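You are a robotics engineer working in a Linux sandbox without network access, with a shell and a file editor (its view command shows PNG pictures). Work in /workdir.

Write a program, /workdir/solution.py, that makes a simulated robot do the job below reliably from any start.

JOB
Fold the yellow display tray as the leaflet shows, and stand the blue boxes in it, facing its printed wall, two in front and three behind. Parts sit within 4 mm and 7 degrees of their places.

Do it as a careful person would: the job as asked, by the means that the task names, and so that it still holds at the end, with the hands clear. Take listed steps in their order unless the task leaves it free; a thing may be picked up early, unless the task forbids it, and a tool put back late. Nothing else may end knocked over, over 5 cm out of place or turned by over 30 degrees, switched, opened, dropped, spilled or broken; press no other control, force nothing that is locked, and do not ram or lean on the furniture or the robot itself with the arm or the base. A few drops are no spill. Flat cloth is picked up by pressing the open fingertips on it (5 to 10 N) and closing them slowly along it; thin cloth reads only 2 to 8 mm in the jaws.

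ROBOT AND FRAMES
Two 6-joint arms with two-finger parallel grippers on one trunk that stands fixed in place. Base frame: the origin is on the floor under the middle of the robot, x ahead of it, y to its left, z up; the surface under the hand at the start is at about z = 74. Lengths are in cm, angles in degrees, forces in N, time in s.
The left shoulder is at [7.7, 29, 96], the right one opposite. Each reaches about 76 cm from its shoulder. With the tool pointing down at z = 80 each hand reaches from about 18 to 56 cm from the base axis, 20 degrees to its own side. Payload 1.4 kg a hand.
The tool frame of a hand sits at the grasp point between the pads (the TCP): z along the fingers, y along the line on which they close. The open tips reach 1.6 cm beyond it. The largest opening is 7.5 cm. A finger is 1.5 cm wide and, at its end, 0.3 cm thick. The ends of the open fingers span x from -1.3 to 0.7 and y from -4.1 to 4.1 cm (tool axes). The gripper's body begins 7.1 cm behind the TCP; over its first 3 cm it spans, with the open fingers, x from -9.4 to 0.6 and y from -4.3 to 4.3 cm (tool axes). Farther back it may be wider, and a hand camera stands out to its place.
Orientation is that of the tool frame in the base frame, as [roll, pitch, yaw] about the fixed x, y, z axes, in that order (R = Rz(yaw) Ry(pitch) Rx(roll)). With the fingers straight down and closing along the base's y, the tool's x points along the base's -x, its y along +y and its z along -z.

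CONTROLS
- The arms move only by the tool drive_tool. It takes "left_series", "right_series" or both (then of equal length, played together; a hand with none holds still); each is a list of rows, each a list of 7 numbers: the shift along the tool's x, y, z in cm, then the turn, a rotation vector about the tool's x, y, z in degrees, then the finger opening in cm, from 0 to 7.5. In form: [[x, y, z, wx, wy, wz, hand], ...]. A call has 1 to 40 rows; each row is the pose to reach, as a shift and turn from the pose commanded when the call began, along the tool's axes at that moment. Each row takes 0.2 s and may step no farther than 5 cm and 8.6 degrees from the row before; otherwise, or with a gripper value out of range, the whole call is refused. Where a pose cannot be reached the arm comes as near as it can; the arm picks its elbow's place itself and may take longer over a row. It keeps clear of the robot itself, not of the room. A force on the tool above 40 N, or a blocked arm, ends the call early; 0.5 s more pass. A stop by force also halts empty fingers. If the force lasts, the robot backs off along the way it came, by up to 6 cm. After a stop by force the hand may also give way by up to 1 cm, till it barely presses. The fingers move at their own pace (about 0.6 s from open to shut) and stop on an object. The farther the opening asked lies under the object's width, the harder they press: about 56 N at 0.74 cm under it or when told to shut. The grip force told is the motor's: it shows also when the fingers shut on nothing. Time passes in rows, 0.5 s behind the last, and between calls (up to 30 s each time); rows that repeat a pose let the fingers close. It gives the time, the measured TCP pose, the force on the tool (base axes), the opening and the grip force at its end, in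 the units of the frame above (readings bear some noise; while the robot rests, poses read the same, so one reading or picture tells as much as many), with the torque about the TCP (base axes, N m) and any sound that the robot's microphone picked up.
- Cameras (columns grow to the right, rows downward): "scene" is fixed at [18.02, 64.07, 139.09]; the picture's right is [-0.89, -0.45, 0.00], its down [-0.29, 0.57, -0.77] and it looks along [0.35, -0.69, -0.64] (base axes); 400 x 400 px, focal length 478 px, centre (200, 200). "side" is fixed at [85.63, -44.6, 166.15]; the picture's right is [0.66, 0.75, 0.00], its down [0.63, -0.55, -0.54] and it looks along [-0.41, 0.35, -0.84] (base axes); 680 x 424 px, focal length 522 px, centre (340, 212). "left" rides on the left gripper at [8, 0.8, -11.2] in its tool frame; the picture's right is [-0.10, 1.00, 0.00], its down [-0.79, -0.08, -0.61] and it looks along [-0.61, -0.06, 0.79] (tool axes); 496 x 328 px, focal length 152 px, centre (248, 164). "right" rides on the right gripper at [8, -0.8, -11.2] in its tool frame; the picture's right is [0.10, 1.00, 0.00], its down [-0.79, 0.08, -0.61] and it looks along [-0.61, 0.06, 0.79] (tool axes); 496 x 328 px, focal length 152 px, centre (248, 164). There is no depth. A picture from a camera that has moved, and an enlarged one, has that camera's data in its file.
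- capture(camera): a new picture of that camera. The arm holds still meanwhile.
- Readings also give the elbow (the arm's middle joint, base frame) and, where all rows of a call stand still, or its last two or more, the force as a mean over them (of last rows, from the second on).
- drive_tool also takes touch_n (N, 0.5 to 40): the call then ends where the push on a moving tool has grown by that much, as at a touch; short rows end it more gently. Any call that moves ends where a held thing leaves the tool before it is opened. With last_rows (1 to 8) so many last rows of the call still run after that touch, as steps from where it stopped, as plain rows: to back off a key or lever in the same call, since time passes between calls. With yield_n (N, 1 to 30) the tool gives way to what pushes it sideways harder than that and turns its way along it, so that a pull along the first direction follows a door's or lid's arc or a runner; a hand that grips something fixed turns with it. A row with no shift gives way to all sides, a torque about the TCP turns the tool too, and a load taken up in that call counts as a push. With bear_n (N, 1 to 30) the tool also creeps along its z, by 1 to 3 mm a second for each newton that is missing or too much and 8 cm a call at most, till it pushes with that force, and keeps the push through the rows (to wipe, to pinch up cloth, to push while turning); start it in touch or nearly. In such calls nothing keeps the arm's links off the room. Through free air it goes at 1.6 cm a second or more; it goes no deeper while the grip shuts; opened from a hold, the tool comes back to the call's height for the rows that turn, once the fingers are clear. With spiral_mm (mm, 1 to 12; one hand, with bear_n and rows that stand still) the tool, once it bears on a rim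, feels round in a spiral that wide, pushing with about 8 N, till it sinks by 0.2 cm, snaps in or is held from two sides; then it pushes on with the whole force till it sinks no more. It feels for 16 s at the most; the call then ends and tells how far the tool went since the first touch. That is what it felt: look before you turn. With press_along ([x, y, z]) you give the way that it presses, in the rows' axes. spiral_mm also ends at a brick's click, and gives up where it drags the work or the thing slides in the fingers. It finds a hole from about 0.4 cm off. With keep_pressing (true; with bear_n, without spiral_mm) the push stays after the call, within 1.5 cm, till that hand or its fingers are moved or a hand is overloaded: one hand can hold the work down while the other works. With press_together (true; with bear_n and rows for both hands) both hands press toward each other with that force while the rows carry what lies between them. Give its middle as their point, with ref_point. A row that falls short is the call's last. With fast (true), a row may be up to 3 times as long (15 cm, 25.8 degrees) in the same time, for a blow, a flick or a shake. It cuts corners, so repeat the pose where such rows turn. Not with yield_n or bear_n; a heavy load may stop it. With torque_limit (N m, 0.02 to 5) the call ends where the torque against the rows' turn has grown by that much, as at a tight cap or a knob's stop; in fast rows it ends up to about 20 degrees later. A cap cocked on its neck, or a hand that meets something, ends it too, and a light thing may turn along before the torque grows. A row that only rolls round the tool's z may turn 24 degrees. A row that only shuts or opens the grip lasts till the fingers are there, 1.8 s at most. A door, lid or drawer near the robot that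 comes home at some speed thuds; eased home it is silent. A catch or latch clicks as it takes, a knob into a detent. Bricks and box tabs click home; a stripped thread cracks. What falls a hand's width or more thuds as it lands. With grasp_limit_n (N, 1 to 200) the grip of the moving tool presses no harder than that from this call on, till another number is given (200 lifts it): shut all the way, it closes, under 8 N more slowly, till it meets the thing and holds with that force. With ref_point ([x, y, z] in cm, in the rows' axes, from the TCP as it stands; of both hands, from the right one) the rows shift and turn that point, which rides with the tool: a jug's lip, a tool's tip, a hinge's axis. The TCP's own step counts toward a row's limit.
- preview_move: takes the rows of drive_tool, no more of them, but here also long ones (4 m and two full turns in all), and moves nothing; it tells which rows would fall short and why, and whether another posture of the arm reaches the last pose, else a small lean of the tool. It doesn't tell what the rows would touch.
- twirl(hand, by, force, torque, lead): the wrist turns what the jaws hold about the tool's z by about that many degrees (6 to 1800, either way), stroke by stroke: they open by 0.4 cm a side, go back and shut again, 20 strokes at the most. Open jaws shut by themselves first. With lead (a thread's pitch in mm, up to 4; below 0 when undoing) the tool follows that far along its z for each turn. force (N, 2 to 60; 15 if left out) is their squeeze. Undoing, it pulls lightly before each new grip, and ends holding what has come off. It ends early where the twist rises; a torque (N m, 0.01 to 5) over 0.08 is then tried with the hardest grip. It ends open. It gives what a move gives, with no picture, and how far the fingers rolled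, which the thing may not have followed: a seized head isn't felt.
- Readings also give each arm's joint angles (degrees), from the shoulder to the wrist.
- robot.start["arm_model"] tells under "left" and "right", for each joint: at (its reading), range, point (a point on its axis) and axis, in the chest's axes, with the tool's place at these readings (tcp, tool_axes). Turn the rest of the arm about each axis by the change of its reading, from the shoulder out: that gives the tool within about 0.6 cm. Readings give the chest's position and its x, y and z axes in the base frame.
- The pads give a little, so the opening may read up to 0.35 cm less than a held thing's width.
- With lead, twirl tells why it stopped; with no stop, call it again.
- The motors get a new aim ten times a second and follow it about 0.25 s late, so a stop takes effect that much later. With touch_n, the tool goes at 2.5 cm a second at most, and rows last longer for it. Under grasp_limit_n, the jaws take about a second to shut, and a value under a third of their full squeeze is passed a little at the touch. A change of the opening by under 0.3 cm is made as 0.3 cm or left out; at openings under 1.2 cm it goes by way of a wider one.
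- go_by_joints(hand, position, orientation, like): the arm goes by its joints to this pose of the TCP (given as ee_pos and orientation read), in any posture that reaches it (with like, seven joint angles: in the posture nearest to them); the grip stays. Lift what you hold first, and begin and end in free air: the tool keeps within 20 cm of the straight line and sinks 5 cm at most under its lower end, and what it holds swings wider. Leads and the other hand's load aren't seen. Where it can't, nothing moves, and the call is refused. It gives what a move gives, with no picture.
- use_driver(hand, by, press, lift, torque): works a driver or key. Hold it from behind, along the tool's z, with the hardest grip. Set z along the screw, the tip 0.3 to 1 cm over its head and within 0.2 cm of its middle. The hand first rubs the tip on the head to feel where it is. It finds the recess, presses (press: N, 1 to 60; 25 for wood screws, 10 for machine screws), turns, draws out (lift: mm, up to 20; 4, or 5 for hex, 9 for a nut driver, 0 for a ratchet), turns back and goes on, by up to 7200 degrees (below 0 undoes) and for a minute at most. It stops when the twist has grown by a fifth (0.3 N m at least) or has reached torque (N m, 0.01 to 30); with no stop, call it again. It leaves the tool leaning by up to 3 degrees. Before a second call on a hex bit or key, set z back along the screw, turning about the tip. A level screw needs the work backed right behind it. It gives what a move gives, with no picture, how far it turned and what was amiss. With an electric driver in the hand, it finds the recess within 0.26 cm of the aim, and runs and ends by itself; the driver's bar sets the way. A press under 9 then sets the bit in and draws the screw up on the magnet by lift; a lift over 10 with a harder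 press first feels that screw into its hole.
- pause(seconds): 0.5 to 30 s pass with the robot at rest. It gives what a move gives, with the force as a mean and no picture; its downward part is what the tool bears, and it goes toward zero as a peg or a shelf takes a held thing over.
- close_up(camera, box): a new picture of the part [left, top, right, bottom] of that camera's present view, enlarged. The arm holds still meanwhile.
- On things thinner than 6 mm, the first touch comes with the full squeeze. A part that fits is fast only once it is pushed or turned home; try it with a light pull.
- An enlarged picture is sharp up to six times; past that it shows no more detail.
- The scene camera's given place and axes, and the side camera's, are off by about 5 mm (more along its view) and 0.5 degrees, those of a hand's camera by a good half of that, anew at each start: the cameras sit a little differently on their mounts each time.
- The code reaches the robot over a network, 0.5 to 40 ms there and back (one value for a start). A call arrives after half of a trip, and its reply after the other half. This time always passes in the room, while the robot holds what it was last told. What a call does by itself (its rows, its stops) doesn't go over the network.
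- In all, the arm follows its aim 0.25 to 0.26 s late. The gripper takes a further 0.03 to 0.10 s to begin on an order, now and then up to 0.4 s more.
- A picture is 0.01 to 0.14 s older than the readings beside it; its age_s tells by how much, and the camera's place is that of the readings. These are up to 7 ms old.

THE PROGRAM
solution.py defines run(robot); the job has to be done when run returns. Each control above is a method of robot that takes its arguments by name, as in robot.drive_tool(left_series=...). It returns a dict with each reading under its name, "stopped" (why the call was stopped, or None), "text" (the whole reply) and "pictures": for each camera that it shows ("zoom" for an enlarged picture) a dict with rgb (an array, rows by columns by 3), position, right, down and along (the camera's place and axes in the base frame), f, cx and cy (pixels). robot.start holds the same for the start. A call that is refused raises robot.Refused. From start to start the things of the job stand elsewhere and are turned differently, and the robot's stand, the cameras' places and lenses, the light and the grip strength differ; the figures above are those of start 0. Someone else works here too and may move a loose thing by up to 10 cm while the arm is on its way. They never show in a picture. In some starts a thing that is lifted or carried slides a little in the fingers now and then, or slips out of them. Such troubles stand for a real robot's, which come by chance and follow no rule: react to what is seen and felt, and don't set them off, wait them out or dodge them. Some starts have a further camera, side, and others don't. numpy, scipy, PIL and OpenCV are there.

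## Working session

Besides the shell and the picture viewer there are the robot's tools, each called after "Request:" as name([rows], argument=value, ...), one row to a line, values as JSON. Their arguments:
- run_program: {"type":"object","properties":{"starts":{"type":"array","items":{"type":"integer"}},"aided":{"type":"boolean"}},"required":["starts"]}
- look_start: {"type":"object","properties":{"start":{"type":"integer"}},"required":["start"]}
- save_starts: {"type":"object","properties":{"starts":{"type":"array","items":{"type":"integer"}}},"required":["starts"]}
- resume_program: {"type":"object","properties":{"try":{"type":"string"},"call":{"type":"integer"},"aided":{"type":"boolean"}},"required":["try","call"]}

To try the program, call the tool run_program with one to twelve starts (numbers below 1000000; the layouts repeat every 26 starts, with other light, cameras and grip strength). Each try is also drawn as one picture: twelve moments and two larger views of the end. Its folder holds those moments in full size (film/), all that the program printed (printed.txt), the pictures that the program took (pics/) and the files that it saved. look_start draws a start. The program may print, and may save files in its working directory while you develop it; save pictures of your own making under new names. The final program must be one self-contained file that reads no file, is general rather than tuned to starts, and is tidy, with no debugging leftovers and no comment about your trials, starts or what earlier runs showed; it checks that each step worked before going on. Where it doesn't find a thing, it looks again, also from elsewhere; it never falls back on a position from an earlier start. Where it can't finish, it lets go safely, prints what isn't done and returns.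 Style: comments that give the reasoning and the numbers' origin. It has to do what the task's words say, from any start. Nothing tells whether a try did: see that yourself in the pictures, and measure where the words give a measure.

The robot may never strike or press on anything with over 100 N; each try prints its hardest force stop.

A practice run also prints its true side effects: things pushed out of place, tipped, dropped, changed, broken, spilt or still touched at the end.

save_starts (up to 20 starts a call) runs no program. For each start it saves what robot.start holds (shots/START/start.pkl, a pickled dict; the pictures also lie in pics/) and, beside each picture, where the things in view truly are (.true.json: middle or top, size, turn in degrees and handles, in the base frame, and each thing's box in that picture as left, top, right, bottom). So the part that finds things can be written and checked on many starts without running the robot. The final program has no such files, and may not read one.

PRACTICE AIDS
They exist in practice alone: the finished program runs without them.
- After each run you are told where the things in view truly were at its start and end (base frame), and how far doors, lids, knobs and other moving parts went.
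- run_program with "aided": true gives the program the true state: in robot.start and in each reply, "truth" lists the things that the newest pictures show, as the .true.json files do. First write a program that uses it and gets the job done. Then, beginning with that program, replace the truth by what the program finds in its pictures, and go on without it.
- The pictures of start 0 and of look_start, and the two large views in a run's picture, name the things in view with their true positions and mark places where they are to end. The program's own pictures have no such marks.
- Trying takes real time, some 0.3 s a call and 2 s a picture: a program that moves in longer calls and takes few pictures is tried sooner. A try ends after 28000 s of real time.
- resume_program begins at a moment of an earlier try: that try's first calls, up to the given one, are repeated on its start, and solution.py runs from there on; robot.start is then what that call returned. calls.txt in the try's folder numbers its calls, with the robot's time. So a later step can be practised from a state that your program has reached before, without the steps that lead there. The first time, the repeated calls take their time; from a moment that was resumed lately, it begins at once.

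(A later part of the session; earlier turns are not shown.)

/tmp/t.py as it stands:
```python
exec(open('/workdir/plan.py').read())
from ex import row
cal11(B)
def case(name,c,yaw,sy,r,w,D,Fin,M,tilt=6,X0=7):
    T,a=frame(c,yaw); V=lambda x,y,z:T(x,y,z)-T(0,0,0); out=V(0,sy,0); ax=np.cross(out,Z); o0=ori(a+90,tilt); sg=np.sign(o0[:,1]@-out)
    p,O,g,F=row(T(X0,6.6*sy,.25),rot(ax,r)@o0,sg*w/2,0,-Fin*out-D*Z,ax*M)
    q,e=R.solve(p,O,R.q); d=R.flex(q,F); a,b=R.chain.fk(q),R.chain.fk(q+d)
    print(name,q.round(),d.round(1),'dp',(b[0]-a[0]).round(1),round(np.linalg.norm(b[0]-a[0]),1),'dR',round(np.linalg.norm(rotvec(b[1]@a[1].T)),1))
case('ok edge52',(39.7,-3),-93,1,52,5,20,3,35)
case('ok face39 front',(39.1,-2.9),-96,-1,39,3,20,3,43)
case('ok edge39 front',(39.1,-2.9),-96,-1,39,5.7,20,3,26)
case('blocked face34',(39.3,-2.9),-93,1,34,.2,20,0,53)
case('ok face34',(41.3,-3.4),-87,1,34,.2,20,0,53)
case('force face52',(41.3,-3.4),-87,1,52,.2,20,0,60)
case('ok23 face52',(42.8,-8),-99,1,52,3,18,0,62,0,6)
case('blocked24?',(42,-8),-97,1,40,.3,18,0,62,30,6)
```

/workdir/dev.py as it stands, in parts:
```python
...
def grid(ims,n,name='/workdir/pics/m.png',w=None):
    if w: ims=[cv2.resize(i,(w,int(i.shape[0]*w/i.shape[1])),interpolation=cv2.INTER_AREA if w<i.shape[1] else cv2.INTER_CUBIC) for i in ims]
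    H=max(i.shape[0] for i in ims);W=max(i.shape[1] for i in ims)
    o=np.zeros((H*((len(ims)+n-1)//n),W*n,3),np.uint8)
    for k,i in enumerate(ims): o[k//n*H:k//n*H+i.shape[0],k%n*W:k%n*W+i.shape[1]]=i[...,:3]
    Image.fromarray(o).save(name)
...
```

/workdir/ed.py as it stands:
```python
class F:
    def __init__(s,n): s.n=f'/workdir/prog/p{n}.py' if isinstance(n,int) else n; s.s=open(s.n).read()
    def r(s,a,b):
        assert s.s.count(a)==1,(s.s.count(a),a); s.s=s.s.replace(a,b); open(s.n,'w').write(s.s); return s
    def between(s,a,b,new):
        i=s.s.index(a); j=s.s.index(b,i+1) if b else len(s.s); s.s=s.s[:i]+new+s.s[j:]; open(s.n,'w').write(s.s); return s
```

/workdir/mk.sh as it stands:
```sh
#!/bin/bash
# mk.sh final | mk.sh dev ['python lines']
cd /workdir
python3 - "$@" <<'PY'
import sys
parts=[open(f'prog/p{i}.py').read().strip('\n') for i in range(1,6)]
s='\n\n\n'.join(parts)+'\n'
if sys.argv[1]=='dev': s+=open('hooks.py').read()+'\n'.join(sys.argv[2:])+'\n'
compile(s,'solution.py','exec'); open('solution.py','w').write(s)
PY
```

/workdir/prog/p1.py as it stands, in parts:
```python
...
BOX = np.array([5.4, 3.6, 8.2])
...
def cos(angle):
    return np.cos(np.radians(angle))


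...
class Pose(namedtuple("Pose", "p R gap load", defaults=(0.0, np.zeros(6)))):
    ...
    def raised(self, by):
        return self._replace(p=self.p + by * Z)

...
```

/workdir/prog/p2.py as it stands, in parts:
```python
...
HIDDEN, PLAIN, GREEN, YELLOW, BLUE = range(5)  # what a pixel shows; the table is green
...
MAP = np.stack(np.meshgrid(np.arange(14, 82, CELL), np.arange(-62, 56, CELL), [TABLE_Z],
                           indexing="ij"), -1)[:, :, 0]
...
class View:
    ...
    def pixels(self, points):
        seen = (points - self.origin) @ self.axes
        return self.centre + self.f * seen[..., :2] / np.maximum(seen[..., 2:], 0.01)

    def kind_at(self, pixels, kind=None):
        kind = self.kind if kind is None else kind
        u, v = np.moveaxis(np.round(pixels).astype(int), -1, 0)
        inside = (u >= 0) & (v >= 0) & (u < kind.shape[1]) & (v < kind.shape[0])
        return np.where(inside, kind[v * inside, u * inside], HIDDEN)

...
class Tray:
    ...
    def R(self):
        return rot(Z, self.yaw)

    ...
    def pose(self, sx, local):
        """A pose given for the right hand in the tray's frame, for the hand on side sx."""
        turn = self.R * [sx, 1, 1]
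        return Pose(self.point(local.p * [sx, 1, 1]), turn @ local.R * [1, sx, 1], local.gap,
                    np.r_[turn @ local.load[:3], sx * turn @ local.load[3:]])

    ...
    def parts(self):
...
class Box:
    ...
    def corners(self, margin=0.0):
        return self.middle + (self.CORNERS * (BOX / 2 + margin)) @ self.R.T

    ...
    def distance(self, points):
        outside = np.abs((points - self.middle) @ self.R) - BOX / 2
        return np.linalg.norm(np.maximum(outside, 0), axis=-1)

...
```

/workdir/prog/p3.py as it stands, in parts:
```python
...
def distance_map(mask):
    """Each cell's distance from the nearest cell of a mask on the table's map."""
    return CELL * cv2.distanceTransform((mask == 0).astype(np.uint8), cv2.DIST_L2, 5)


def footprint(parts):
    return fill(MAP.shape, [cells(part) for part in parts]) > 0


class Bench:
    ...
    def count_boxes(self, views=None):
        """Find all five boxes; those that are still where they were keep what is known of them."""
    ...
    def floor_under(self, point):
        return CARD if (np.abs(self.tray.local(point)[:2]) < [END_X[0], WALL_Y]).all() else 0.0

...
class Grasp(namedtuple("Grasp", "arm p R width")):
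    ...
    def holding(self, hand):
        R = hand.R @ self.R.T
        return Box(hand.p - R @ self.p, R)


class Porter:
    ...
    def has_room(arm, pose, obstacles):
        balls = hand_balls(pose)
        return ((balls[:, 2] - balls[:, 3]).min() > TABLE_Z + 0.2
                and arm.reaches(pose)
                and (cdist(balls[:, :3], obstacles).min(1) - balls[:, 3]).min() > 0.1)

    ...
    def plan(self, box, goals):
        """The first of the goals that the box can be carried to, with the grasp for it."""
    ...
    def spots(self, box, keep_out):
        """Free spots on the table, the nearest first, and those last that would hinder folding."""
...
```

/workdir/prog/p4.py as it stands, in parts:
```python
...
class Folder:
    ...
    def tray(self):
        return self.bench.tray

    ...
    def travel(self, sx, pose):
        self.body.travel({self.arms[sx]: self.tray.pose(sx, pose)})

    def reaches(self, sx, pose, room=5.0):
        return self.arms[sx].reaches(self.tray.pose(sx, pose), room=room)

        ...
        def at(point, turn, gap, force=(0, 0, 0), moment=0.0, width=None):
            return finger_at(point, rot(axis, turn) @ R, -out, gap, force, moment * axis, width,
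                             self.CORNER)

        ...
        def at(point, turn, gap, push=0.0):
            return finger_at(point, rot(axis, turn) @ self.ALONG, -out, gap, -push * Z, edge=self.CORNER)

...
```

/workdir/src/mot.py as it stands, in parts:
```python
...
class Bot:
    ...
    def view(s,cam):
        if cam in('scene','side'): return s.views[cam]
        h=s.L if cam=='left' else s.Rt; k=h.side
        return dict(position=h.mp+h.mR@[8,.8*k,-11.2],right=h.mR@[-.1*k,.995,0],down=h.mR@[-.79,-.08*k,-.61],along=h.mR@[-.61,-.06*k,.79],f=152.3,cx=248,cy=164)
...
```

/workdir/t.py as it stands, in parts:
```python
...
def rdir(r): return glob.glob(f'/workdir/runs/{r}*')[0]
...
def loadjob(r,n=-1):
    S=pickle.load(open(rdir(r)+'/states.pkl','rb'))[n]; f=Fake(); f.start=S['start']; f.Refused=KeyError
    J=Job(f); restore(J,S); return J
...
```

```bash
cd /workdir && python3 - <<'EOF'
from ed import F
f=F(4)
f.between("        first = next((t for t in np.arange(max(0, angle)","        self.travel(sx, wide.raised(6))",'''        for first in np.arange(max(0, angle), 92, 2):
            wide = at(max(min(angle + 10, 0), angle, -30), 6.5, hand_turn=first)
            if self.reaches(sx, wide, 3):
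                break
''')
EOF
export OMP_NUM_THREADS=1 OPENBLAS_NUM_THREADS=1; timeout 500 python3 mock.py $(seq 0 12) > /tmp/a & timeout 500 python3 mock.py $(seq 13 25) > /tmp/b; wait; cat /tmp/a /tmp/b | cut -c1-330
```

```text
0 6s 703s | r0(46,-30)>(53,-34) SLIDE l30(43,27)>(60,24) r0(38,-33)>(38,-44) END r15(53,-34)>T l30(60,24)>T l0(54,29)>T r0(38,-44)>T r42(68,-26)>(64,-26) r30(64,-26)>T
1 5s 719s | r0(39,-26)>(24,-32) l0(37,23)>(29,30) SLIDE l15(50,31)>(20,30) r0(48,-29)>(53,-34) END r30(60,-25)>(60,-24) r30(60,-24)>T l0(29,30)>T l0(20,30)>T r0(24,-32)>T r15(53,-34)>T
2 5s 697s | r0(41,-24)>(53,-34) l0(36,28)>(29,30) SLIDE r15(50,-22)>(58,-23) END r15(58,-23)>T l0(29,30)>T l0(52,39)>T r15(53,-34)>T r42(67,-24)>(64,-24) r30(64,-24)>T
3 5s 705s | r0(40,-24)>(53,-35) r0(32,-21)>(24,-32) SLIDE l0(45,35)>(56,28) END r0(56,-25)>T r0(24,-32)>T l15(56,28)>T r15(53,-35)>T l42(65,30)>(64,30) l30(64,30)>T
4 6s 724s | l0(34,26)>(29,30) r0(33,-25)>(24,-32) SLIDE l0(50,34)>(20,32) r0(42,-32)>(52,-36) END r0(24,-32)>T l0(29,30)>T l0(20,32)>T r15(52,-36)>T r42(70,-22)>(64,-23) r42(64,-23)>T
5 6s 700s | r0(41,-28)>(41,-44) SLIDE l0(49,30)>(56,28) END r0(51,-32)>T l15(56,28)>T l42(70,24)>(64,25) l30(64,25)>T r52(67,-24)>(65,-24) r42(65,-24)>T r0(41,-44)>T
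6 5s 728s | l30(44,21)>(62,20) SLIDE l30(53,26)>(59,12) r0(46,-37)>(52,-36) r0(34,-33)>(24,-32) END r0(24,-32)>T l30(59,12)>T l30(62,20)>T r15(52,-36)>T r42(68,-28)>(64,-29) r30(64,-29)>T
7 5s 687s | r15(48,-22)>(58,-22) r0(35,-18)>(24,-32) SLIDE END r15(58,-22)>T r0(24,-32)>T l0(47,40)>T r42(66,-25)>(64,-24) r30(64,-24)>T l30(62,36)>T
8 5s 698s | l30(48,21)>(62,14) SLIDE r0(43,-36)>(42,-44) r0(34,-34)>(24,-34) END r0(24,-34)>T l30(62,14)>T l30(59,23)>(59,22) l30(59,22)>T r0(42,-44)>T r30(59,-37)>T
9 5s 717s | l15(46,31)>(58,32) r0(44,-28)>(52,-38) r0(35,-24)>(24,-32) SLIDE END r0(57,-30)>T r0(24,-32)>T l15(58,32)>T r15(52,-38)>T l42(64,28)>(64,28) l30(64,28)>T
10 7s 720s | l30(57,20)>(60,24) l0(44,23)>(52,25) SLIDE l30(52,25)>(60,14) r0(31,-32)>(24,-32) END r0(24,-32)>T l30(60,14)>T l30(60,24)>T r0(44,-43)>T r42(70,-30)>(64,-29) r30(64,-29)>T
11 5s 707s | l30(40,20)>(60,20) r0(28,-25)>(24,-32) SLIDE l30(50,25)>(59,12) r0(41,-40)>(41,-44) END r0(24,-32)>T l30(59,12)>T l30(60,20)>T r0(41,-44)>T r42(57,-37)>T
12 5s 677s | r0(36,-16)>(24,-32) r0(36,-25)>(35,-44) SLIDE END r42(62,-18)>(60,-18) r30(60,-18)>T r0(24,-32)>T l0(35,37)>T r0(35,-44)>T l15(55,34)>T
13 5s 682s | r0(28,-25)>(28,-42) SLIDE l0(42,30)>(29,30) r0(42,-29)>(52,-38) END r0(55,-28)>T l0(29,30)>T l15(57,32)>T r15(52,-38)>T r0(28,-42)>T
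14 5s 726s | l0(34,19)>(29,30) SLIDE l0(46,30)>(56,28) r0(46,-40)>(46,-44) r0(37,-33)>(35,-44) END r30(60,-32)>(59,-32) r30(59,-32)>T l0(29,30)>T l15(56,28)>T r0(35,-44)>T r0(46,-44)>T
15 7s 718s | l42(41,21)>(60,20) SLIDE l42(50,24)>(59,12) r0(47,-37)>(52,-36) r0(37,-36)>(36,-44) END l30(59,12)>T l30(60,20)>T r15(52,-36)>T r0(36,-44)>T r42(70,-26)>(64,-26) r30(64,-26)>T
16 5s 723s | r0(39,-28)>(24,-32) r15(37,-17)>(58,-23) SLIDE l0(48,35)>(29,32) r0(48,-32)>(53,-34) END r15(58,-23)>T r0(24,-32)>T l0(29,32)>T r15(53,-34)>T l42(64,29)>(64,28) l30(64,28)>T
17 5s 702s | r0(46,-26)>(53,-34) r0(38,-24)>(24,-32) SLIDE l0(40,36)>(29,36) END r30(61,-21)>(60,-22) r30(60,-22)>T r0(24,-32)>T l0(29,36)>T r15(53,-34)>T l0(54,35)>T
18 6s 690s | r0(39,-28)>(24,-32) SLIDE l42(38,26)>(59,13) END r0(50,-32)>T l30(59,13)>T l42(62,23)>(62,24) l30(62,24)>T r0(24,-32)>T r15(58,-37)>(58,-38) r30(58,-38)>T
19 5s 694s | l15(52,31)>(58,30) r0(30,-21)>(24,-32) SLIDE l0(36,30)>(29,30) END r0(52,-30)>T r30(59,-28)>(59,-28) r30(59,-28)>T l0(29,30)>T r0(24,-32)>T l15(58,30)>T
20 6s 711s | l0(43,24)>(56,28) l42(36,17)>(62,19) SLIDE r0(46,-31)>(53,-34) r0(32,-29)>(24,-32) END r0(24,-32)>T l30(62,19)>T l15(56,28)>T r15(53,-34)>T r52(66,-25)>(65,-26) r42(65,-26)>T
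21 5s 701s | l0(46,26)>(29,30) r0(45,-23)>(53,-35) SLIDE END r0(53,-25)>T l0(29,30)>T l15(58,30)>(58,30) l15(58,30)>T r15(53,-35)>T r42(62,-30)>(62,-29) r30(62,-29)>T
22 5s 699s | r0(46,-25)>(53,-34) r0(38,-21)>(24,-32) l0(35,24)>(29,30) SLIDE END r52(59,-26)>T l0(29,30)>T l42(62,32)>(62,31) l30(62,31)>T r0(24,-32)>T r15(53,-34)>T
23 6s 700s | r42(67,-10)>(64,-18) r15(49,-16)>(58,-26) r0(32,-9)>(24,-32) SLIDE l0(35,35)>(30,38) END r15(58,-26)>T r30(64,-18)>T l0(30,38)>T r0(24,-32)>T l0(50,41)>T
24 6s 729s | r0(40,-26)>(24,-32) SLIDE r0(47,-31)>(53,-34) l0(40,34)>(29,32) END r0(24,-32)>T r42(64,-23)>(64,-23) r30(64,-23)>(64,-23) r30(64,-23)>T l0(29,32)>T r15(53,-34)>T l0(56,34)>T
25 5s 722s | r0(37,-21)>(24,-32) SLIDE l0(48,35)>(29,32) r0(47,-29)>(53,-34) END r0(24,-32)>T r15(53,-34)>T l0(29,32)>T r42(64,-27)>(64,-26) r30(64,-26)>T l15(56,33)>(56,32) l15(56,32)>T
```

```bash
cd /workdir && python3 - <<'EOF'
from ed import F
f=F(3)
f.between("        for lift in (1.5 if box.standing","    def plan(",'''
        def clear(pose):
            return (grasp.holding(pose).distance(obstacles).min() > 0.9
                    and self.has_room(arm, pose, obstacles))

        # Lifts that pass over the blank, a wall, a box. One that slips out low stays upright.
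        lifts = (1.5 if box.standing else 3.5, 7.0, 9.7)
        least = [next((lift for lift in lifts if clear(pose.raised(lift))), lifts[-1]) for pose in level]
        way = [pose.raised(max(least[max(0, i - 1):i + 2])) for i, pose in enumerate(level)]
        return way if all(map(clear, way)) else None

''')
f.r("""                fits = grasp.width == BOX[1] or not self.bench.floor_under(goal.middle)
                if fits and self.route""","""                slim = grasp.width == BOX[1] and -grasp.R[2, 2] > cos(35)  # as the tray needs it
                if (slim or not self.bench.floor_under(goal.middle)) and self.route""")
f.r("""        for spot in self.spots(box, keep_out)[:250]:
""","""        for spot in self.spots(box, keep_out)[:400]:
""")
f.r("""        cost = np.linalg.norm(MAP - box.middle, axis=-1) + 40 * hinders * (not bench.tray.locked[3])
""","""        out = np.min([np.linalg.norm((MAP - arm.chain.points[0])[..., :2], axis=-1)
                      for arm in bench.arms.values()], 0)
        cost = (np.linalg.norm(MAP - box.middle, axis=-1) + 80 * hinders * (not bench.tray.locked[3])
                + 2 * np.abs(out - np.clip(out, 22, 47)))  # the span of an upright hand
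""")
EOF
python3 -c "
from t import *
ims=[]
for r in ('066_start0','066_start1'):
    J=loadjob(r,38); im=np.dstack([J.bench.open*120]*3).astype(np.uint8); im[footprint(J.bench.tray.parts())]=(240,200,0); im[footprint([b.corners() for b in J.bench.boxes])]=(0,80,255)
    ims+=[cv2.resize(im[::-1,::-1],None,fx=2,fy=2,interpolation=0), cv2.resize(cv2.imread(rdir(r)+'/pics/000_scene.png')[...,::-1],(272,272))]
grid(ims,2)
"; export OMP_NUM_THREADS=1 OPENBLAS_NUM_THREADS=1; python3 mock.py 0 1 & python3 mock.py 5 23; wait; ./mk.sh dev 'VERBOSE=False'
```

```text
0 5s 701s | r0(46,-30)>(53,-34) SLIDE l30(43,27)>(60,24) r0(38,-33)>(38,-44) END r15(53,-34)>T l30(60,24)>T l0(54,29)>T r0(38,-44)>T r42(68,-26)>(53,-28) r15(53,-28)>T
5 5s 697s | r0(41,-28)>(41,-44) SLIDE l0(49,30)>(56,28) END r0(51,-32)>T l15(56,28)>T l42(70,24)>(53,26) l15(53,26)>T r42(67,-24)>(53,-26) r15(53,-26)>T r0(41,-44)>T
1 5s 726s | r0(39,-26)>(52,-38) l0(37,23)>(29,30) SLIDE l0(50,31)>(20,32) r0(48,-29)>(44,-44) END r30(60,-25)>(53,-26) r15(53,-26)>T l0(29,30)>T l0(20,32)>T r15(52,-38)>T r0(44,-44)>T
23 6s 706s | r42(67,-10)>(58,-22) r0(49,-16)>(53,-34) r0(32,-9)>(24,-32) SLIDE l0(35,35)>(30,38) END r15(58,-22)>T r0(24,-32)>T l0(30,38)>T r15(53,-34)>T l0(50,41)>T
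```

View /workdir/pics/m.png

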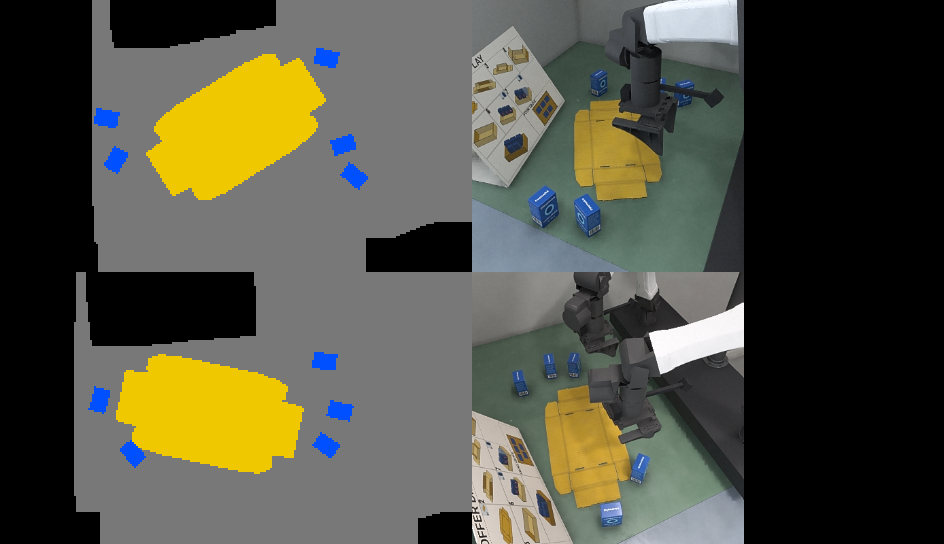

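```bash
cd /workdir && python3 - <<'EOF'
from ed import F
f=F(3)
f.between("        self.open = sum(np.isin","        self.count_boxes(views)",'''        green = sum(view.kind_at(view.pixels(MAP)) == GREEN for view in views) >= 2
        near = distance_map(np.pad(green | footprint(self.tray.parts()), 20)) < 7
        self.open = (distance_map(~near) >= 7)[20:-20, 20:-20]  # with what the boxes hide
        self.open &= MAP[..., 0] > STAND[0]
''')
f=F(1)
f.r('''    """A hand's distance from the beam that the robot stands on; preview_move shows that to reach
    to x = 15.7 and z = 86."""
''','')
f.r("balls[:, ::2] - [15.7, 86]","balls[:, ::2] - STAND")
f.r("TABLE_Z = 74.0\n","TABLE_Z = 74.0\nSTAND = (15.7, 86.0)  # x and z of the front edge of the beam that bears the arms (preview_move)\n")
EOF
./mk.sh dev 'VERBOSE=False'
```

```text
(no output)
```

Request:
run_program(starts=[0,1,2], aided=true)

```text
start 0: the program ran to its end; ended at 630 s after 314 calls; force stops 1, the hardest at 40 N; side effects: offer tray is still touched; offer tray front is still touched; picture: runs/067_start0/film.png
truly, at the start (base frame, cm): yellow display tray middle [50.9, -3.4, 74.1], turned -59.0 degrees; cistern block box middle [43.1, 26.6, 78.1], turned -28.0 degrees; cistern block box middle [53.5, 29.0, 78.1], turned -102.0 degrees; cistern block box middle [38.4, -32.9, 78.1], turned -128.0 degrees; cistern block box middle [46.3, -30.3, 78.1], turned -74.0 degrees; cistern block box middle [68.0, -26.2, 78.1], turned 79.0 degrees; yellow display tray left inner wall middle [40.6, 13.6, 74.1], turned to 0.0 degrees (shut 90.0, open 0.0); yellow display tray left front ear middle [35.6, 3.7, 74.1], turned to 0.0 degrees (shut 90.0, open 0.0); yellow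 display tray left wall top middle [42.1, 11.1, 74.1], turned to 0.0 degrees (shut 90.0, open 0.0); yellow display tray left outer wall middle [43.7, 8.6, 74.1], turned to 0.0 degrees (shut 90.0, open 0.0); yellow display tray left back ear middle [51.7, 13.5, 74.1], turned to 0.0 degrees (shut 90.0, open 0.0); yellow display tray front wall middle [42.8, -8.4, 74.1], turned to 0.0 degrees (shut 90.0, open 0.0); yellow display tray back wall middle [59.1, 1.6, 74.1], turned to 0.0 degrees (shut 90.0, open 0.0); yellow display tray right front ear middle [50.2, -20.3, 74.1], turned to 0.0 degrees (shut 90.0, open 0.0); yellow display tray right outer wall middle [58.2, -15.4, 74.1], turned to 0.0 degrees (shut 90.0, open 0.0)
truly, at the end (base frame, cm): yellow display tray middle [37.6, -1.6, 74.1], turned -91.0 degrees; cistern block box middle [62.1, 27.5, 78.1], turned -2.0 degrees; cistern block box middle [60.4, 12.5, 78.1], turned -19.0 degrees; cistern block box middle [38.6, -44.3, 78.1], turned 155.0 degrees; cistern block box middle [53.6, -34.1, 78.1], turned 175.0 degrees; cistern block box middle [68.0, -26.2, 78.1], turned 79.0 degrees; yellow display tray left outer wall middle [37.9, 12.4, 74.2], turned to 0.2 degrees (shut 90.0, open 0.0); yellow display tray front wall middle [28.9, -1.4, 76.2], turned to 49.2 degrees (shut 90.0, open 0.0); yellow display tray right front ear middle [28.7, -15.5, 76.1], turned to 0.0 degrees (shut 90.0, open 0.0); yellow display tray left wall top middle [38.0, 15.4, 74.2], turned to -0.1 degrees (shut 90.0, open 0.0); yellow display tray left back ear middle [46.6, 11.7, 76.6], turned to -33.9 degrees (shut 90.0, open 0.0); yellow display tray left front ear middle [29.4, 12.7, 76.1], turned to 0.1 degrees (shut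 90.0, open 0.0); yellow display tray back wall middle [44.6, -1.8, 76.8], turned to 87.4 degrees (shut 90.0, open 0.0); yellow display tray left inner wall middle [38.1, 18.1, 75.1], turned to 20.0 degrees (shut 90.0, open 0.0); yellow display tray right outer wall middle [37.2, -15.6, 74.2], turned to 0.1 degrees (shut 90.0, open 0.0); yellow display tray right wall top middle [37.1, -18.6, 74.2], turned to -0.2 degrees (shut 90.0, open 0.0)
truly, parts that move: yellow display tray left inner wall turns from 90 (shut) to 0 (open) degrees: 0 at the start, 0 to 49.4 on the way, 20 at the end; yellow display tray left front ear turns from 90 (shut) to 0 (open) degrees: 0 at the start, 0 to 0.1 on the way, 0.1 at the end; yellow display tray left wall top turns from 90 (shut) to 0 (open) degrees: 0 at the start, -0.2 to 4.6 on the way, -0.1 at the end; yellow display tray left outer wall turns from 90 (shut) to 0 (open) degrees: 0 at the start, -0.1 to 0.3 on the way, 0.2 at the end; yellow display tray left back ear turns from 90 (shut) to 0 (open) degrees: 0 at the start, -42.2 to 0 on the way, -33.9 at the end; yellow display tray front wall turns from 90 (shut) to 0 (open) degrees: 0 at the start, 0 to 57.9 on the way, 49.2 at the end; yellow display tray back wall turns from 90 (shut) to 0 (open) degrees: 0 at the start, 0 to 151.1 on the way, 87.4 at the end; yellow display tray right front ear turns from 90 (shut) to 0 (open) degrees: 0 at the start, 0 to 0.1 on the way, 0 at the end
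raising a long wall: stopped in row 16 (left hand): the force on the tool passed its limit at 40 N (the readings are from after the stop); the commanded pose is now the measured one; looking again
raising a long wall: a long wall did not come upright in the jaws; looking again
raising a long wall: a long wall did not come upright in the jaws; looking again
raising a long wall: a long wall did not come upright in the jaws; looking again
raising a long wall: a long wall did not come upright in the jaws; looking again

start 1: the program ran to its end; ended at 662 s after 325 calls; force stops 0; side effects: offer tray is still touched; offer tray front is still touched; picture: runs/067_start1/film.png
truly, at the start (base frame, cm): yellow display tray middle [47.0, 3.7, 74.1], turned -101.0 degrees; cistern block box middle [37.1, 22.8, 78.1], turned 41.0 degrees; cistern block box middle [50.3, 31.1, 78.1], turned -17.0 degrees; cistern block box middle [39.3, -25.6, 78.1], turned -124.0 degrees; cistern block box middle [47.9, -28.9, 78.1], turned -101.0 degrees; cistern block box middle [60.4, -25.0, 78.1], turned 83.0 degrees; yellow display tray left front ear middle [40.6, 19.4, 74.1], turned to 0.0 degrees (shut 90.0, open 0.0); yellow display tray right front ear middle [35.0, -8.2, 74.1], turned to 0.0 degrees (shut 90.0, open 0.0); yellow display tray right inner wall middle [43.0, -15.8, 74.1], turned to 0.0 degrees (shut 90.0, open 0.0); yellow display tray right wall top middle [43.6, -12.9, 74.1], turned to 0.0 degrees (shut 90.0, open 0.0); yellow display tray front wall middle [37.6, 5.6, 74.1], turned to 0.0 degrees (shut 90.0, open 0.0); yellow display tray right outer wall middle [44.2, -10.0, 74.1], turned to 0.0 degrees (shut 90.0, open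 0.0); yellow display tray left outer wall middle [49.8, 17.5, 74.1], turned to 0.0 degrees (shut 90.0, open 0.0); yellow display tray left wall top middle [50.4, 20.4, 74.1], turned to 0.0 degrees (shut 90.0, open 0.0); yellow display tray left inner wall middle [51.0, 23.3, 74.1], turned to 0.0 degrees (shut 90.0, open 0.0); yellow display tray right back ear middle [53.5, -11.9, 74.1], turned to 0.0 degrees (shut 90.0, open 0.0)
truly, at the end (base frame, cm): yellow display tray middle [38.2, -1.5, 74.1], turned -93.0 degrees; cistern block box middle [29.8, 29.6, 78.1], turned -1.0 degrees; cistern block box middle [58.5, -8.0, 78.1], turned -156.0 degrees; cistern block box middle [52.2, -38.0, 78.1], turned 169.0 degrees; cistern block box middle [44.8, -44.0, 78.1], turned 159.0 degrees; cistern block box middle [60.4, -25.0, 78.1], turned 83.0 degrees; yellow display tray left outer wall middle [39.0, 12.5, 74.2], turned to 0.2 degrees (shut 90.0, open 0.0); yellow display tray right front ear middle [28.9, -15.1, 76.1], turned to 0.1 degrees (shut 90.0, open 0.0); yellow display tray front wall middle [29.6, -1.0, 76.2], turned to 49.2 degrees (shut 90.0, open 0.0); yellow display tray left wall top middle [39.2, 15.4, 74.2], turned to -0.1 degrees (shut 90.0, open 0.0); yellow display tray left back ear middle [47.7, 11.4, 76.8], turned to -38.9 degrees (shut 90.0, open 0.0); yellow display tray back wall middle [45.0, -1.9, 76.8], turned to 93.0 degrees (shut 90.0, open 0.0); yellow display tray left front ear middle [30.5, 13.0, 76.1], turned to 0.1 degrees (shut 90.0, open 0.0); yellow display tray left inner wall middle [39.3, 17.9, 75.7], turned to 36.1 degrees (shut 90.0, open 0.0); yellow display tray right outer wall middle [37.5, -15.5, 74.2], turned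 to 0.1 degrees (shut 90.0, open 0.0); yellow display tray right wall top middle [37.3, -18.5, 74.2], turned to 0.1 degrees (shut 90.0, open 0.0)
truly, parts that move: yellow display tray left front ear turns from 90 (shut) to 0 (open) degrees: 0 at the start, 0 to 0.1 on the way, 0.1 at the end; yellow display tray right front ear turns from 90 (shut) to 0 (open) degrees: 0 at the start, 0 to 0.1 on the way, 0.1 at the end; yellow display tray right inner wall turns from 90 (shut) to 0 (open) degrees: 0 at the start, -0.1 to 49.5 on the way, 19.8 at the end; yellow display tray right wall top turns from 90 (shut) to 0 (open) degrees: 0 at the start, -0.1 to 4.7 on the way, 0.1 at the end; yellow display tray front wall turns from 90 (shut) to 0 (open) degrees: 0 at the start, 0 to 58.5 on the way, 49.2 at the end; yellow display tray right outer wall turns from 90 (shut) to 0 (open) degrees: 0 at the start, -0.1 to 0.2 on the way, 0.1 at the end; yellow display tray left outer wall turns from 90 (shut) to 0 (open) degrees: 0 at the start, -0.1 to 0.3 on the way, 0.2 at the end; yellow display tray left wall top turns from 90 (shut) to 0 (open) degrees: 0 at the start, -0.6 to 0.7 on the way, -0.1 at the end
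raising a long wall: a long wall did not come upright in the jaws; looking again
raising a long wall: a long wall did not come upright in the jaws; looking again
raising a long wall: a long wall did not come upright in the jaws; looking again
raising a long wall: a long wall did not come upright in the jaws; looking again
raising a long wall: a long wall did not come upright in the jaws; looking again

start 2: the program ran to its end; ended at 1290 s after 739 calls; force stops 0; side effects: none; picture: runs/067_start2/film.png
truly, at the start (base frame, cm): yellow display tray middle [47.4, 6.4, 74.1], turned -108.0 degrees; cistern block box middle [36.1, 28.5, 78.1], turned -69.0 degrees; cistern block box middle [52.4, 39.1, 78.1], turned -106.0 degrees; cistern block box middle [41.1, -24.3, 78.1], turned 109.0 degrees; cistern block box middle [50.0, -22.3, 78.1], turned 97.0 degrees; cistern block box middle [67.0, -24.0, 78.1], turned -60.0 degrees; yellow display tray front wall middle [38.3, 9.4, 74.1], turned to 0.0 degrees (shut 90.0, open 0.0); yellow display tray left front ear middle [42.8, 22.7, 74.1], turned to 0.0 degrees (shut 90.0, open 0.0); yellow display tray right front ear middle [34.0, -4.0, 74.1], turned to 0.0 degrees (shut 90.0, open 0.0); yellow display tray left outer wall middle [51.8, 19.6, 74.1], turned to 0.0 degrees (shut 90.0, open 0.0); yellow display tray left wall top middle [52.7, 22.5, 74.1], turned to 0.0 degrees (shut 90.0, open 0.0); yellow display tray left inner wall middle [53.6, 25.3, 74.1], turned to 0.0 degrees (shut 90.0, open 0.0); yellow display tray right outer wall middle [43.0, -6.9, 74.1], turned to 0.0 degrees (shut 90.0, open 0.0); yellow display tray right wall top middle [42.0, -9.8, 74.1], turned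 to 0.0 degrees (shut 90.0, open 0.0); yellow display tray back wall middle [56.5, 3.3, 74.1], turned to 0.0 degrees (shut 90.0, open 0.0); yellow display tray left back ear middle [60.8, 16.7, 74.1], turned to 0.0 degrees (shut 90.0, open 0.0)
truly, at the end (base frame, cm): yellow display tray middle [37.6, -3.7, 74.1], turned -97.0 degrees; cistern block box middle [30.4, 29.5, 78.1], turned -1.0 degrees; cistern block box middle [52.4, 39.1, 78.1], turned -106.0 degrees; cistern block box middle [40.8, -44.0, 78.1], turned 157.0 degrees; cistern block box middle [39.8, -11.7, 78.4], turned -97.0 degrees; cistern block box middle [40.3, -4.0, 78.4], turned -95.0 degrees; yellow display tray right wall top middle [36.3, -14.7, 79.5], turned to 88.0 degrees (shut 90.0, open 0.0); yellow display tray right outer wall middle [36.3, -15.0, 76.8], turned to 89.5 degrees (shut 90.0, open 0.0); yellow display tray right front ear middle [32.5, -14.2, 76.7], turned to 89.6 degrees (shut 90.0, open 0.0); yellow display tray right inner wall middle [36.4, -14.3, 76.9], turned to 91.2 degrees (shut 90.0, open 0.0); yellow display tray left wall top middle [38.8, 7.3, 79.5], turned to 86.2 degrees (shut 90.0, open 0.0); yellow display tray left front ear middle [35.0, 7.7, 76.7], turned to 89.6 degrees (shut 90.0, open 0.0); yellow display tray left outer wall middle [38.9, 7.6, 76.8], turned to 89.5 degrees (shut 90.0, open 0.0); yellow display tray left inner wall middle [38.8, 6.9, 76.9], turned to 93.0 degrees (shut 90.0, open 0.0); yellow display tray left back ear middle [42.6, 6.8, 76.7], turned to 89.6 degrees (shut 90.0, open 0.0); yellow display tray front wall middle [30.7, -2.9, 76.8], turned to 89.5 degrees (shut 90.0, open 0.0)
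truly, parts that move: yellow display tray front wall turns from 90 (shut) to 0 (open) degrees: 0 at the start, 0 to 149.8 on the way, 89.5 at the end; yellow display tray left front ear turns from 90 (shut) to 0 (open) degrees: 0 at the start, -37.8 to 162.1 on the way, 89.6 at the end; yellow display tray right front ear turns from 90 (shut) to 0 (open) degrees: 0 at the start, -37.8 to 162.3 on the way, 89.6 at the end; yellow display tray left outer wall turns from 90 (shut) to 0 (open) degrees: 0 at the start, -0.1 to 90.5 on the way, 89.5 at the end; yellow display tray left wall top turns from 90 (shut) to 0 (open) degrees: 0 at the start, -0.1 to 86.2 on the way, 86.2 at the end; yellow display tray left inner wall turns from 90 (shut) to 0 (open) degrees: 0 at the start, 0 to 102.6 on the way, 93 at the end; yellow display tray right outer wall turns from 90 (shut) to 0 (open) degrees: 0 at the start, -0.1 to 90.5 on the way, 89.5 at the end; yellow display tray right wall top turns from 90 (shut) to 0 (open) degrees: 0 at the start, -0.2 to 94.3 on the way, 88 at the end
Not done: standing the boxes in the tray and all after it: it did not hold
```

```bash
cd /workdir; awk '$1>=100 && $1<=445' runs/067_start2/out.txt | cut -c1-130
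```

```text
 103   170    v30 see  (37.3 0.1 -94.6) W -1 1 E 0 1 -0 -0 R 1 1 15 L 1 0 0 | d [-1.4  0.   0.4]
 103   170        true (38.7 0.1 -95.0) W - 0 E - 0 0 0 R 0 -0 22 L 0 0 -0
 103   170 bend_flap -1
 114   193    v32 see  (37.1 -0.4 -94.7) W -1 1 E 0 1 0 -0 R 1 1 15 L -0 0 19 | d [-1.6  0.   0.3]
 114   193        true (38.7 -0.4 -95.0) W - 0 E - 0 - 0 R 0 -0 22 L -0 -0 20
 114   193 raise_wall 1
 128   222    v34 see  (37.2 -0.4 -94.6) W 0 3 E 1 1 0 -0 R 1 0 15 L 1 0 20 | d [-1.5  0.   0.4]
 128   222        true (38.7 -0.4 -95.0) W 0 2 E 0 - 0 0 R - -0 22 L 0 -0 20
 128   222 raise_wall 1
 139   244    v36 see  (37.0 -0.4 -95.6) W 1 14 E 1 0 0 -0 R 2 0 14 L 1 0 20 | d [-1.4  0.1  0.4]
 139   244        true (38.4 -0.5 -96.0) W 0 13 E 0 - 0 0 R - -0 22 L 0 -0 20
 139   244 raise_wall 1
 150   267    v38 see  (36.8 -0.4 -96.3) W 1 30 E 1 -0 0 -0 R 2 0 14 L 1 0 20 | d [-1.4  0.1 -0.3]
 150   267        true (38.2 -0.5 -96.0) W 0 30 E 0 - 0 0 R - -0 22 L 0 -0 20
 150   267 raise_wall 1
 160   292    v40 see  (36.5 -0.4 -96.4) W 2 75 E 1 -1 0 -0 R 2 0 14 L 1 1 20 | d [-1.4  0.1  0.6]
 160   292        true (37.9 -0.5 -97.0) W 1 70 E 0 - 0 -1 R - -0 22 L 1 -0 20
 160   292 raise_wall 1
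 174   313    v42 see  (36.4 -0.5 -96.9) W 2 76 E 1 1 0 -35 R 2 0 14 L 2 1 20 | d [-1.4  0.   0.1]
 174   313        true (37.8 -0.5 -97.0) W 1 88 E 0 - 0 -34 R - -0 22 L 1 -0 20
 174   313 raise_wall 1
 188   334    v44 see  (36.3 -0.4 -97.2) W 1 95 E 0 -39 0 -35 R 3 -0 14 L 2 1 20 | d [-1.5  0.1 -0.2]
 188   334        true (37.8 -0.5 -97.0) W 1 93 E 0 - 0 -39 R - -0 22 L 1 -0 20
 188   334 raise_wall -1
 204   368    v46 see  (36.3 -0.5 -96.9) W 13 95 E -0 -40 0 -35 R 4 0 14 L 2 1 20 | d [-1.5  0.   0.1]
 204   368        true (37.8 -0.5 -97.0) W 12 93 E 0 - 0 -39 R - -0 22 L 1 -0 20
 204   368 raise_wall -1
 215   392    v48 see  (36.4 -0.5 -96.9) W 27 96 E -0 -40 0 -35 R 3 0 14 L 2 1 20 | d [-1.5 -0.   0.1]
 215   392        true (37.9 -0.5 -97.0) W 26 93 E 0 - 0 -39 R - -0 22 L 1 -0 20
 215   392 raise_wall -1
 225   415    v50 see  (36.4 -0.5 -96.9) W 65 96 E 1 -40 -0 -35 R 3 0 14 L 1 1 20 | d [-1.5  0.1  0.1]
 225   415        true (37.9 -0.6 -97.0) W 63 93 E 0 - 0 -39 R - -0 22 L 0 -0 20
 225   415 raise_wall -1
 239   437    v52 see  (36.4 -0.5 -96.7) W 86 96 E -20 -40 -21 -35 R 2 0 14 L 1 1 20 | d [-1.5  0.1  0.3]
 239   437        true (37.9 -0.6 -97.0) W 85 93 E -20 - -20 -39 R - -0 22 L 0 -0 20
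 239   437 turn_ear -1 -1
 251   473    v54 see  (36.4 -0.3 -96.3) W 87 95 E -21 -40 83 -37 R 3 0 14 L 0 1 20 | d [-1.4  0.2 -0.3]
 251   473        true (37.8 -0.5 -96.0) W 85 93 E -20 -40 85 -39 R 0 -0 22 L - - 20
 251   473 turn_ear -1 1
 260   499    v56 see  (36.4 -0.2 -95.9) W 87 95 E -22 -40 83 84 R 3 1 15 L 0 2 21 | d [-1.4  0.3  0.1]
 260   499        true (37.8 -0.5 -96.0) W 85 89 E -20 -40 85 83 R 0 -0 22 L - - 20
 260   499 turn_ear 1 -1
 272   535    v58 see  (36.3 -0.6 -96.2) W 87 94 E 84 -40 83 84 R 3 1 15 L 1 2 21 | d [-1.4 -0.1 -0.2]
 272   535        true (37.7 -0.5 -96.0) W 85 89 E 84 -39 85 83 R - - 22 L 0 0 20
 272   535 turn_ear 1 1
 281   560    v60 see  (36.2 -0.6 -96.4) W 87 94 E 84 84 83 84 R 3 1 15 L 1 2 21 | d [-1.5 -0.1 -0.4]
 281   560        true (37.7 -0.5 -96.0) W 85 90 E 84 84 85 83 R - - 22 L 0 0 20
 281   560 close_end 1
 293   596    v62 see  (36.3 -0.4 -96.1) W 87 94 E 83 85 83 84 R 90 75 105 L 1 2 21 | d [-1.4 -0.  -0.1]
 293   596        true (37.7 -0.4 -96.0) W 86 87 E - 90 85 83 R - 76 103 L 0 0 20
 293   596 press_home 1
 296   601    heard click, click
 305   613    v64 see  (36.3 -0.5 -96.2) W 89 95 E 90 90 83 84 R 90 90 90 L 1 2 21 | d [-1.4  0.  -0.2]
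 305   613        true (37.7 -0.5 -96.0) W 88 88 E 90 - 85 83 R 89 88 - L 0 0 20
 305   613 close_end -1
 321   657    v66 see  (36.4 -0.5 -96.7) W 90 95 E 90 90 83 84 R 90 90 90 L 4 22 35 | d [-1.4  0.3  0.3]
 321   657        true (37.8 -0.8 -97.0) W 88 89 E 90 90 85 83 R 90 88 91 L - - 22
 325   661    v68 see  (36.4 -1.0 -96.9) W 91 94 E 90 90 83 84 R 90 90 90 L 89 74 105 | d [-1.4 -0.2  0.1]
 325   661        true (37.8 -0.8 -97.0) W 88 89 E 90 90 85 - R 90 88 91 L - 30 22
 325   661 close_end -1
 325   661 press_home -1
 334   674    v70 see  (37.2 5.9 -96.5) W 91 95 E 90 90 83 83 R 90 90 90 L 69 70 105 | d [-0.6  6.7  0.5]
 334   674        true (37.8 -0.8 -97.0) W 89 89 E 90 90 84 - R 90 88 91 L - 30 22
 334   674 slide_home
 345   697    v72 see  (36.1 -6.7 -95.2) W 90 95 E 90 90 83 83 R 90 90 90 L 69 70 105 | d [-1.4  0.  -0.2]
 345   697        true (37.5 -6.7 -95.0) W 89 89 E - 90 83 83 R - 88 91 L 2 30 22
 345   697 slide_home
 354   716    v74 see  (36.4 -2.8 -94.4) W 90 96 E 90 90 83 83 R 90 90 90 L 69 70 105 | d [-1.5 -0.1 -0.4]
 354   716        true (37.9 -2.7 -94.0) W 89 89 E - 90 83 83 R 90 88 - L 3 30 22
 354   716 close_end -1
 369   759    v76 see  (36.5 -2.5 -94.7) W 91 95 E 90 90 83 84 R 90 90 90 L 90 73 105 | d [-1.4  0.2 -0.7]
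 369   759        true (37.9 -2.7 -94.0) W 88 88 E 90 90 - 90 R 90 88 91 L - 78 101
 369   759 press_home -1
 372   764    heard click, click
 381   776 carry [53.5 -33.4 4.1 y175 r3.1]
 398   805    v81 measure True [6.65 2.56] 0.0 r4.1 true [6.7  2.59] 1.0
 398   805 carry [38.5 -9.6 4.3 y-94 r4.1]
 400   807    v82 measure True [6.66 2.44] -0.0 r4.2 true [6.7  2.59] 1.0
 412   824    v84 measure True [6.76 3.04] -0.3 r5.0 true [6.86 3.11] 0.0
 412   824 carry [65.4 -23.9 4.1 y-59 r1.8]
 412   824 carry [65.4 -23.9 4.1 y-59 r1.8]
 426   847 carry [53.5 -26.4 4.1 y-176 r3.2]
 440   871    v90 measure True [-0.12  2.63] 0.2 r5.0 true [-0.04  2.71] 1.0
 440   871 carry [38.7 -9.6 4.3 y-95 r5.0]
 442   872    v91 measure True [6.83 2.84] -0.7 r6.0 true [6.86 3.11] 0.0
```

```bash
cd /workdir && awk '$1>=105 && $1<=250' runs/067_start0/out.txt | grep -v "boxes\|PRINT" | cut -c1-130; echo; grep -A12 "raise_wall -1" runs/067_start1/out.txt | head -9 | cut -c1-130; grep -A1 "bend_flap" runs/067_start1/out.txt | cut -c1-130
```

```text
 113   196    v32 see  (36.8 -0.9 -92.0) W 0 1 E -0 0 1 0 R 1 -0 15 L 1 1 1 | d [-1.  0.  1.]
 113   196        true (37.8 -0.9 -93.0) W - 0 E 0 0 0 - R 0 -0 21 L 0 0 -0
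 113   196 bend_flap -1
 124   219    v34 see  (36.7 -1.4 -92.6) W 1 2 E 0 0 1 0 R 1 0 16 L 1 0 17 | d [-1.1  0.2  0.4]
 124   219        true (37.8 -1.6 -93.0) W - 0 E - 0 - 0 R 0 -0 21 L 0 -0 20
 124   219 raise_wall 1
 138   249    v36 see  (36.7 -1.6 -92.6) W 0 12 E -0 0 1 0 R 2 0 15 L 2 1 17 | d [-1.   0.   0.4]
 138   249        true (37.7 -1.6 -93.0) W 0 12 E 0 - 0 0 R - -0 21 L 0 -0 20
 138   249 raise_wall 1
 149   272    v38 see  (36.6 -1.5 -93.2) W 1 30 E -0 -0 1 0 R 2 -0 15 L 2 1 17 | d [-0.9  0.1  0.8]
 149   272        true (37.5 -1.6 -94.0) W 0 30 E 0 - 0 0 R - -0 21 L 0 -0 20
 149   272 carry [52.0 29.3 4.1 y-101 r3.2]
 166   301 raise_wall 1
 171   316    STOP stopped in row 16 (left hand): the force on the tool passed its limit at 40 N (the readings are from after the 
 171   316 LET GO
 189   347    v47 see  (36.1 -1.5 -93.3) W 0 31 E -0 -0 0 -0 R 2 -0 15 L 1 0 17 | d [-1.   0.1  0.7]
 189   347        true (37.1 -1.6 -94.0) W - 30 E 0 - 0 0 R 0 -0 21 L 0 -0 20
 189   347 raise_wall 1
 202   381    v49 see  (36.2 -1.6 -91.8) W 0 72 E -0 -1 1 -0 R 2 -1 15 L 2 0 17 | d [-1.   0.1  1.2]
 202   381        true (37.2 -1.7 -93.0) W 0 69 E 0 - 0 -1 R - -0 21 L 0 -0 20
 202   381 raise_wall 1
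 216   402    v51 see  (36.0 -1.7 -92.6) W 0 90 E -0 -33 1 -35 R 2 -1 14 L 2 0 17 | d [-1.1  0.   1.4]
 216   402        true (37.1 -1.7 -94.0) W 0 88 E 0 - 0 -34 R - -0 21 L 0 -0 20
 216   402 raise_wall -1
 232   436    v53 see  (36.0 -1.6 -92.6) W 12 90 E -1 -33 1 -35 R 2 -1 15 L 2 1 17 | d [-1.   0.1  1.4]
 232   436        true (37.0 -1.7 -94.0) W 12 88 E 0 - 0 -34 R - -0 21 L 0 -0 20
 232   436 raise_wall -1
 243   459    v55 see  (36.2 -1.7 -92.1) W 24 90 E -1 -33 1 -35 R 2 -0 15 L 3 1 17 | d [-1.  -0.   0.9]
 243   459        true (37.2 -1.7 -93.0) W 24 88 E 0 - 0 -34 R - -0 21 L 0 -0 20
 243   459 raise_wall -1
 245   468 LET GO

 204   378 raise_wall -1
 220   412    v49 see  (37.0 -1.7 -95.1) W 10 95 E -1 -39 1 -35 R 2 -1 15 L 0 0 38 | d [-0.8 -0.2 -0.1]
 220   412        true (37.8 -1.5 -95.0) W 10 93 E 0 - 0 -39 R - 0 20 L 0 -0 36
 220   412 raise_wall -1
 231   436    v51 see  (37.0 -1.7 -94.8) W 24 95 E -1 -39 1 -35 R 2 -1 15 L 0 0 38 | d [-0.8 -0.2  0.2]
 231   436        true (37.8 -1.5 -95.0) W 25 93 E 0 - 0 -39 R - 0 20 L 0 -0 36
 231   436 raise_wall -1
 233   445 PRINT raising a long wall: a long wall did not come upright in the jaws; looking again
 233   445 LET GO
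 107   184 bend_flap 1
 118   207    v33 see  (37.3 -0.3 -94.5) W -0 1 E -0 2 0 -0 R 1 0 16 L 1 0 0 | d [-0.8 -0.2 -0.5]
--
 118   207 bend_flap -1
 129   231    v35 see  (37.0 -1.0 -95.0) W -0 1 E -0 2 0 -0 R 1 0 16 L 1 0 13 | d [-0.9 -0.  -0. ]
 129   231 bend_flap -1
 140   255    v37 see  (37.0 -1.7 -95.3) W -1 0 E -0 2 0 -0 R 1 0 16 L -1 0 37 | d [-0.9 -0.1 -0.3]
```

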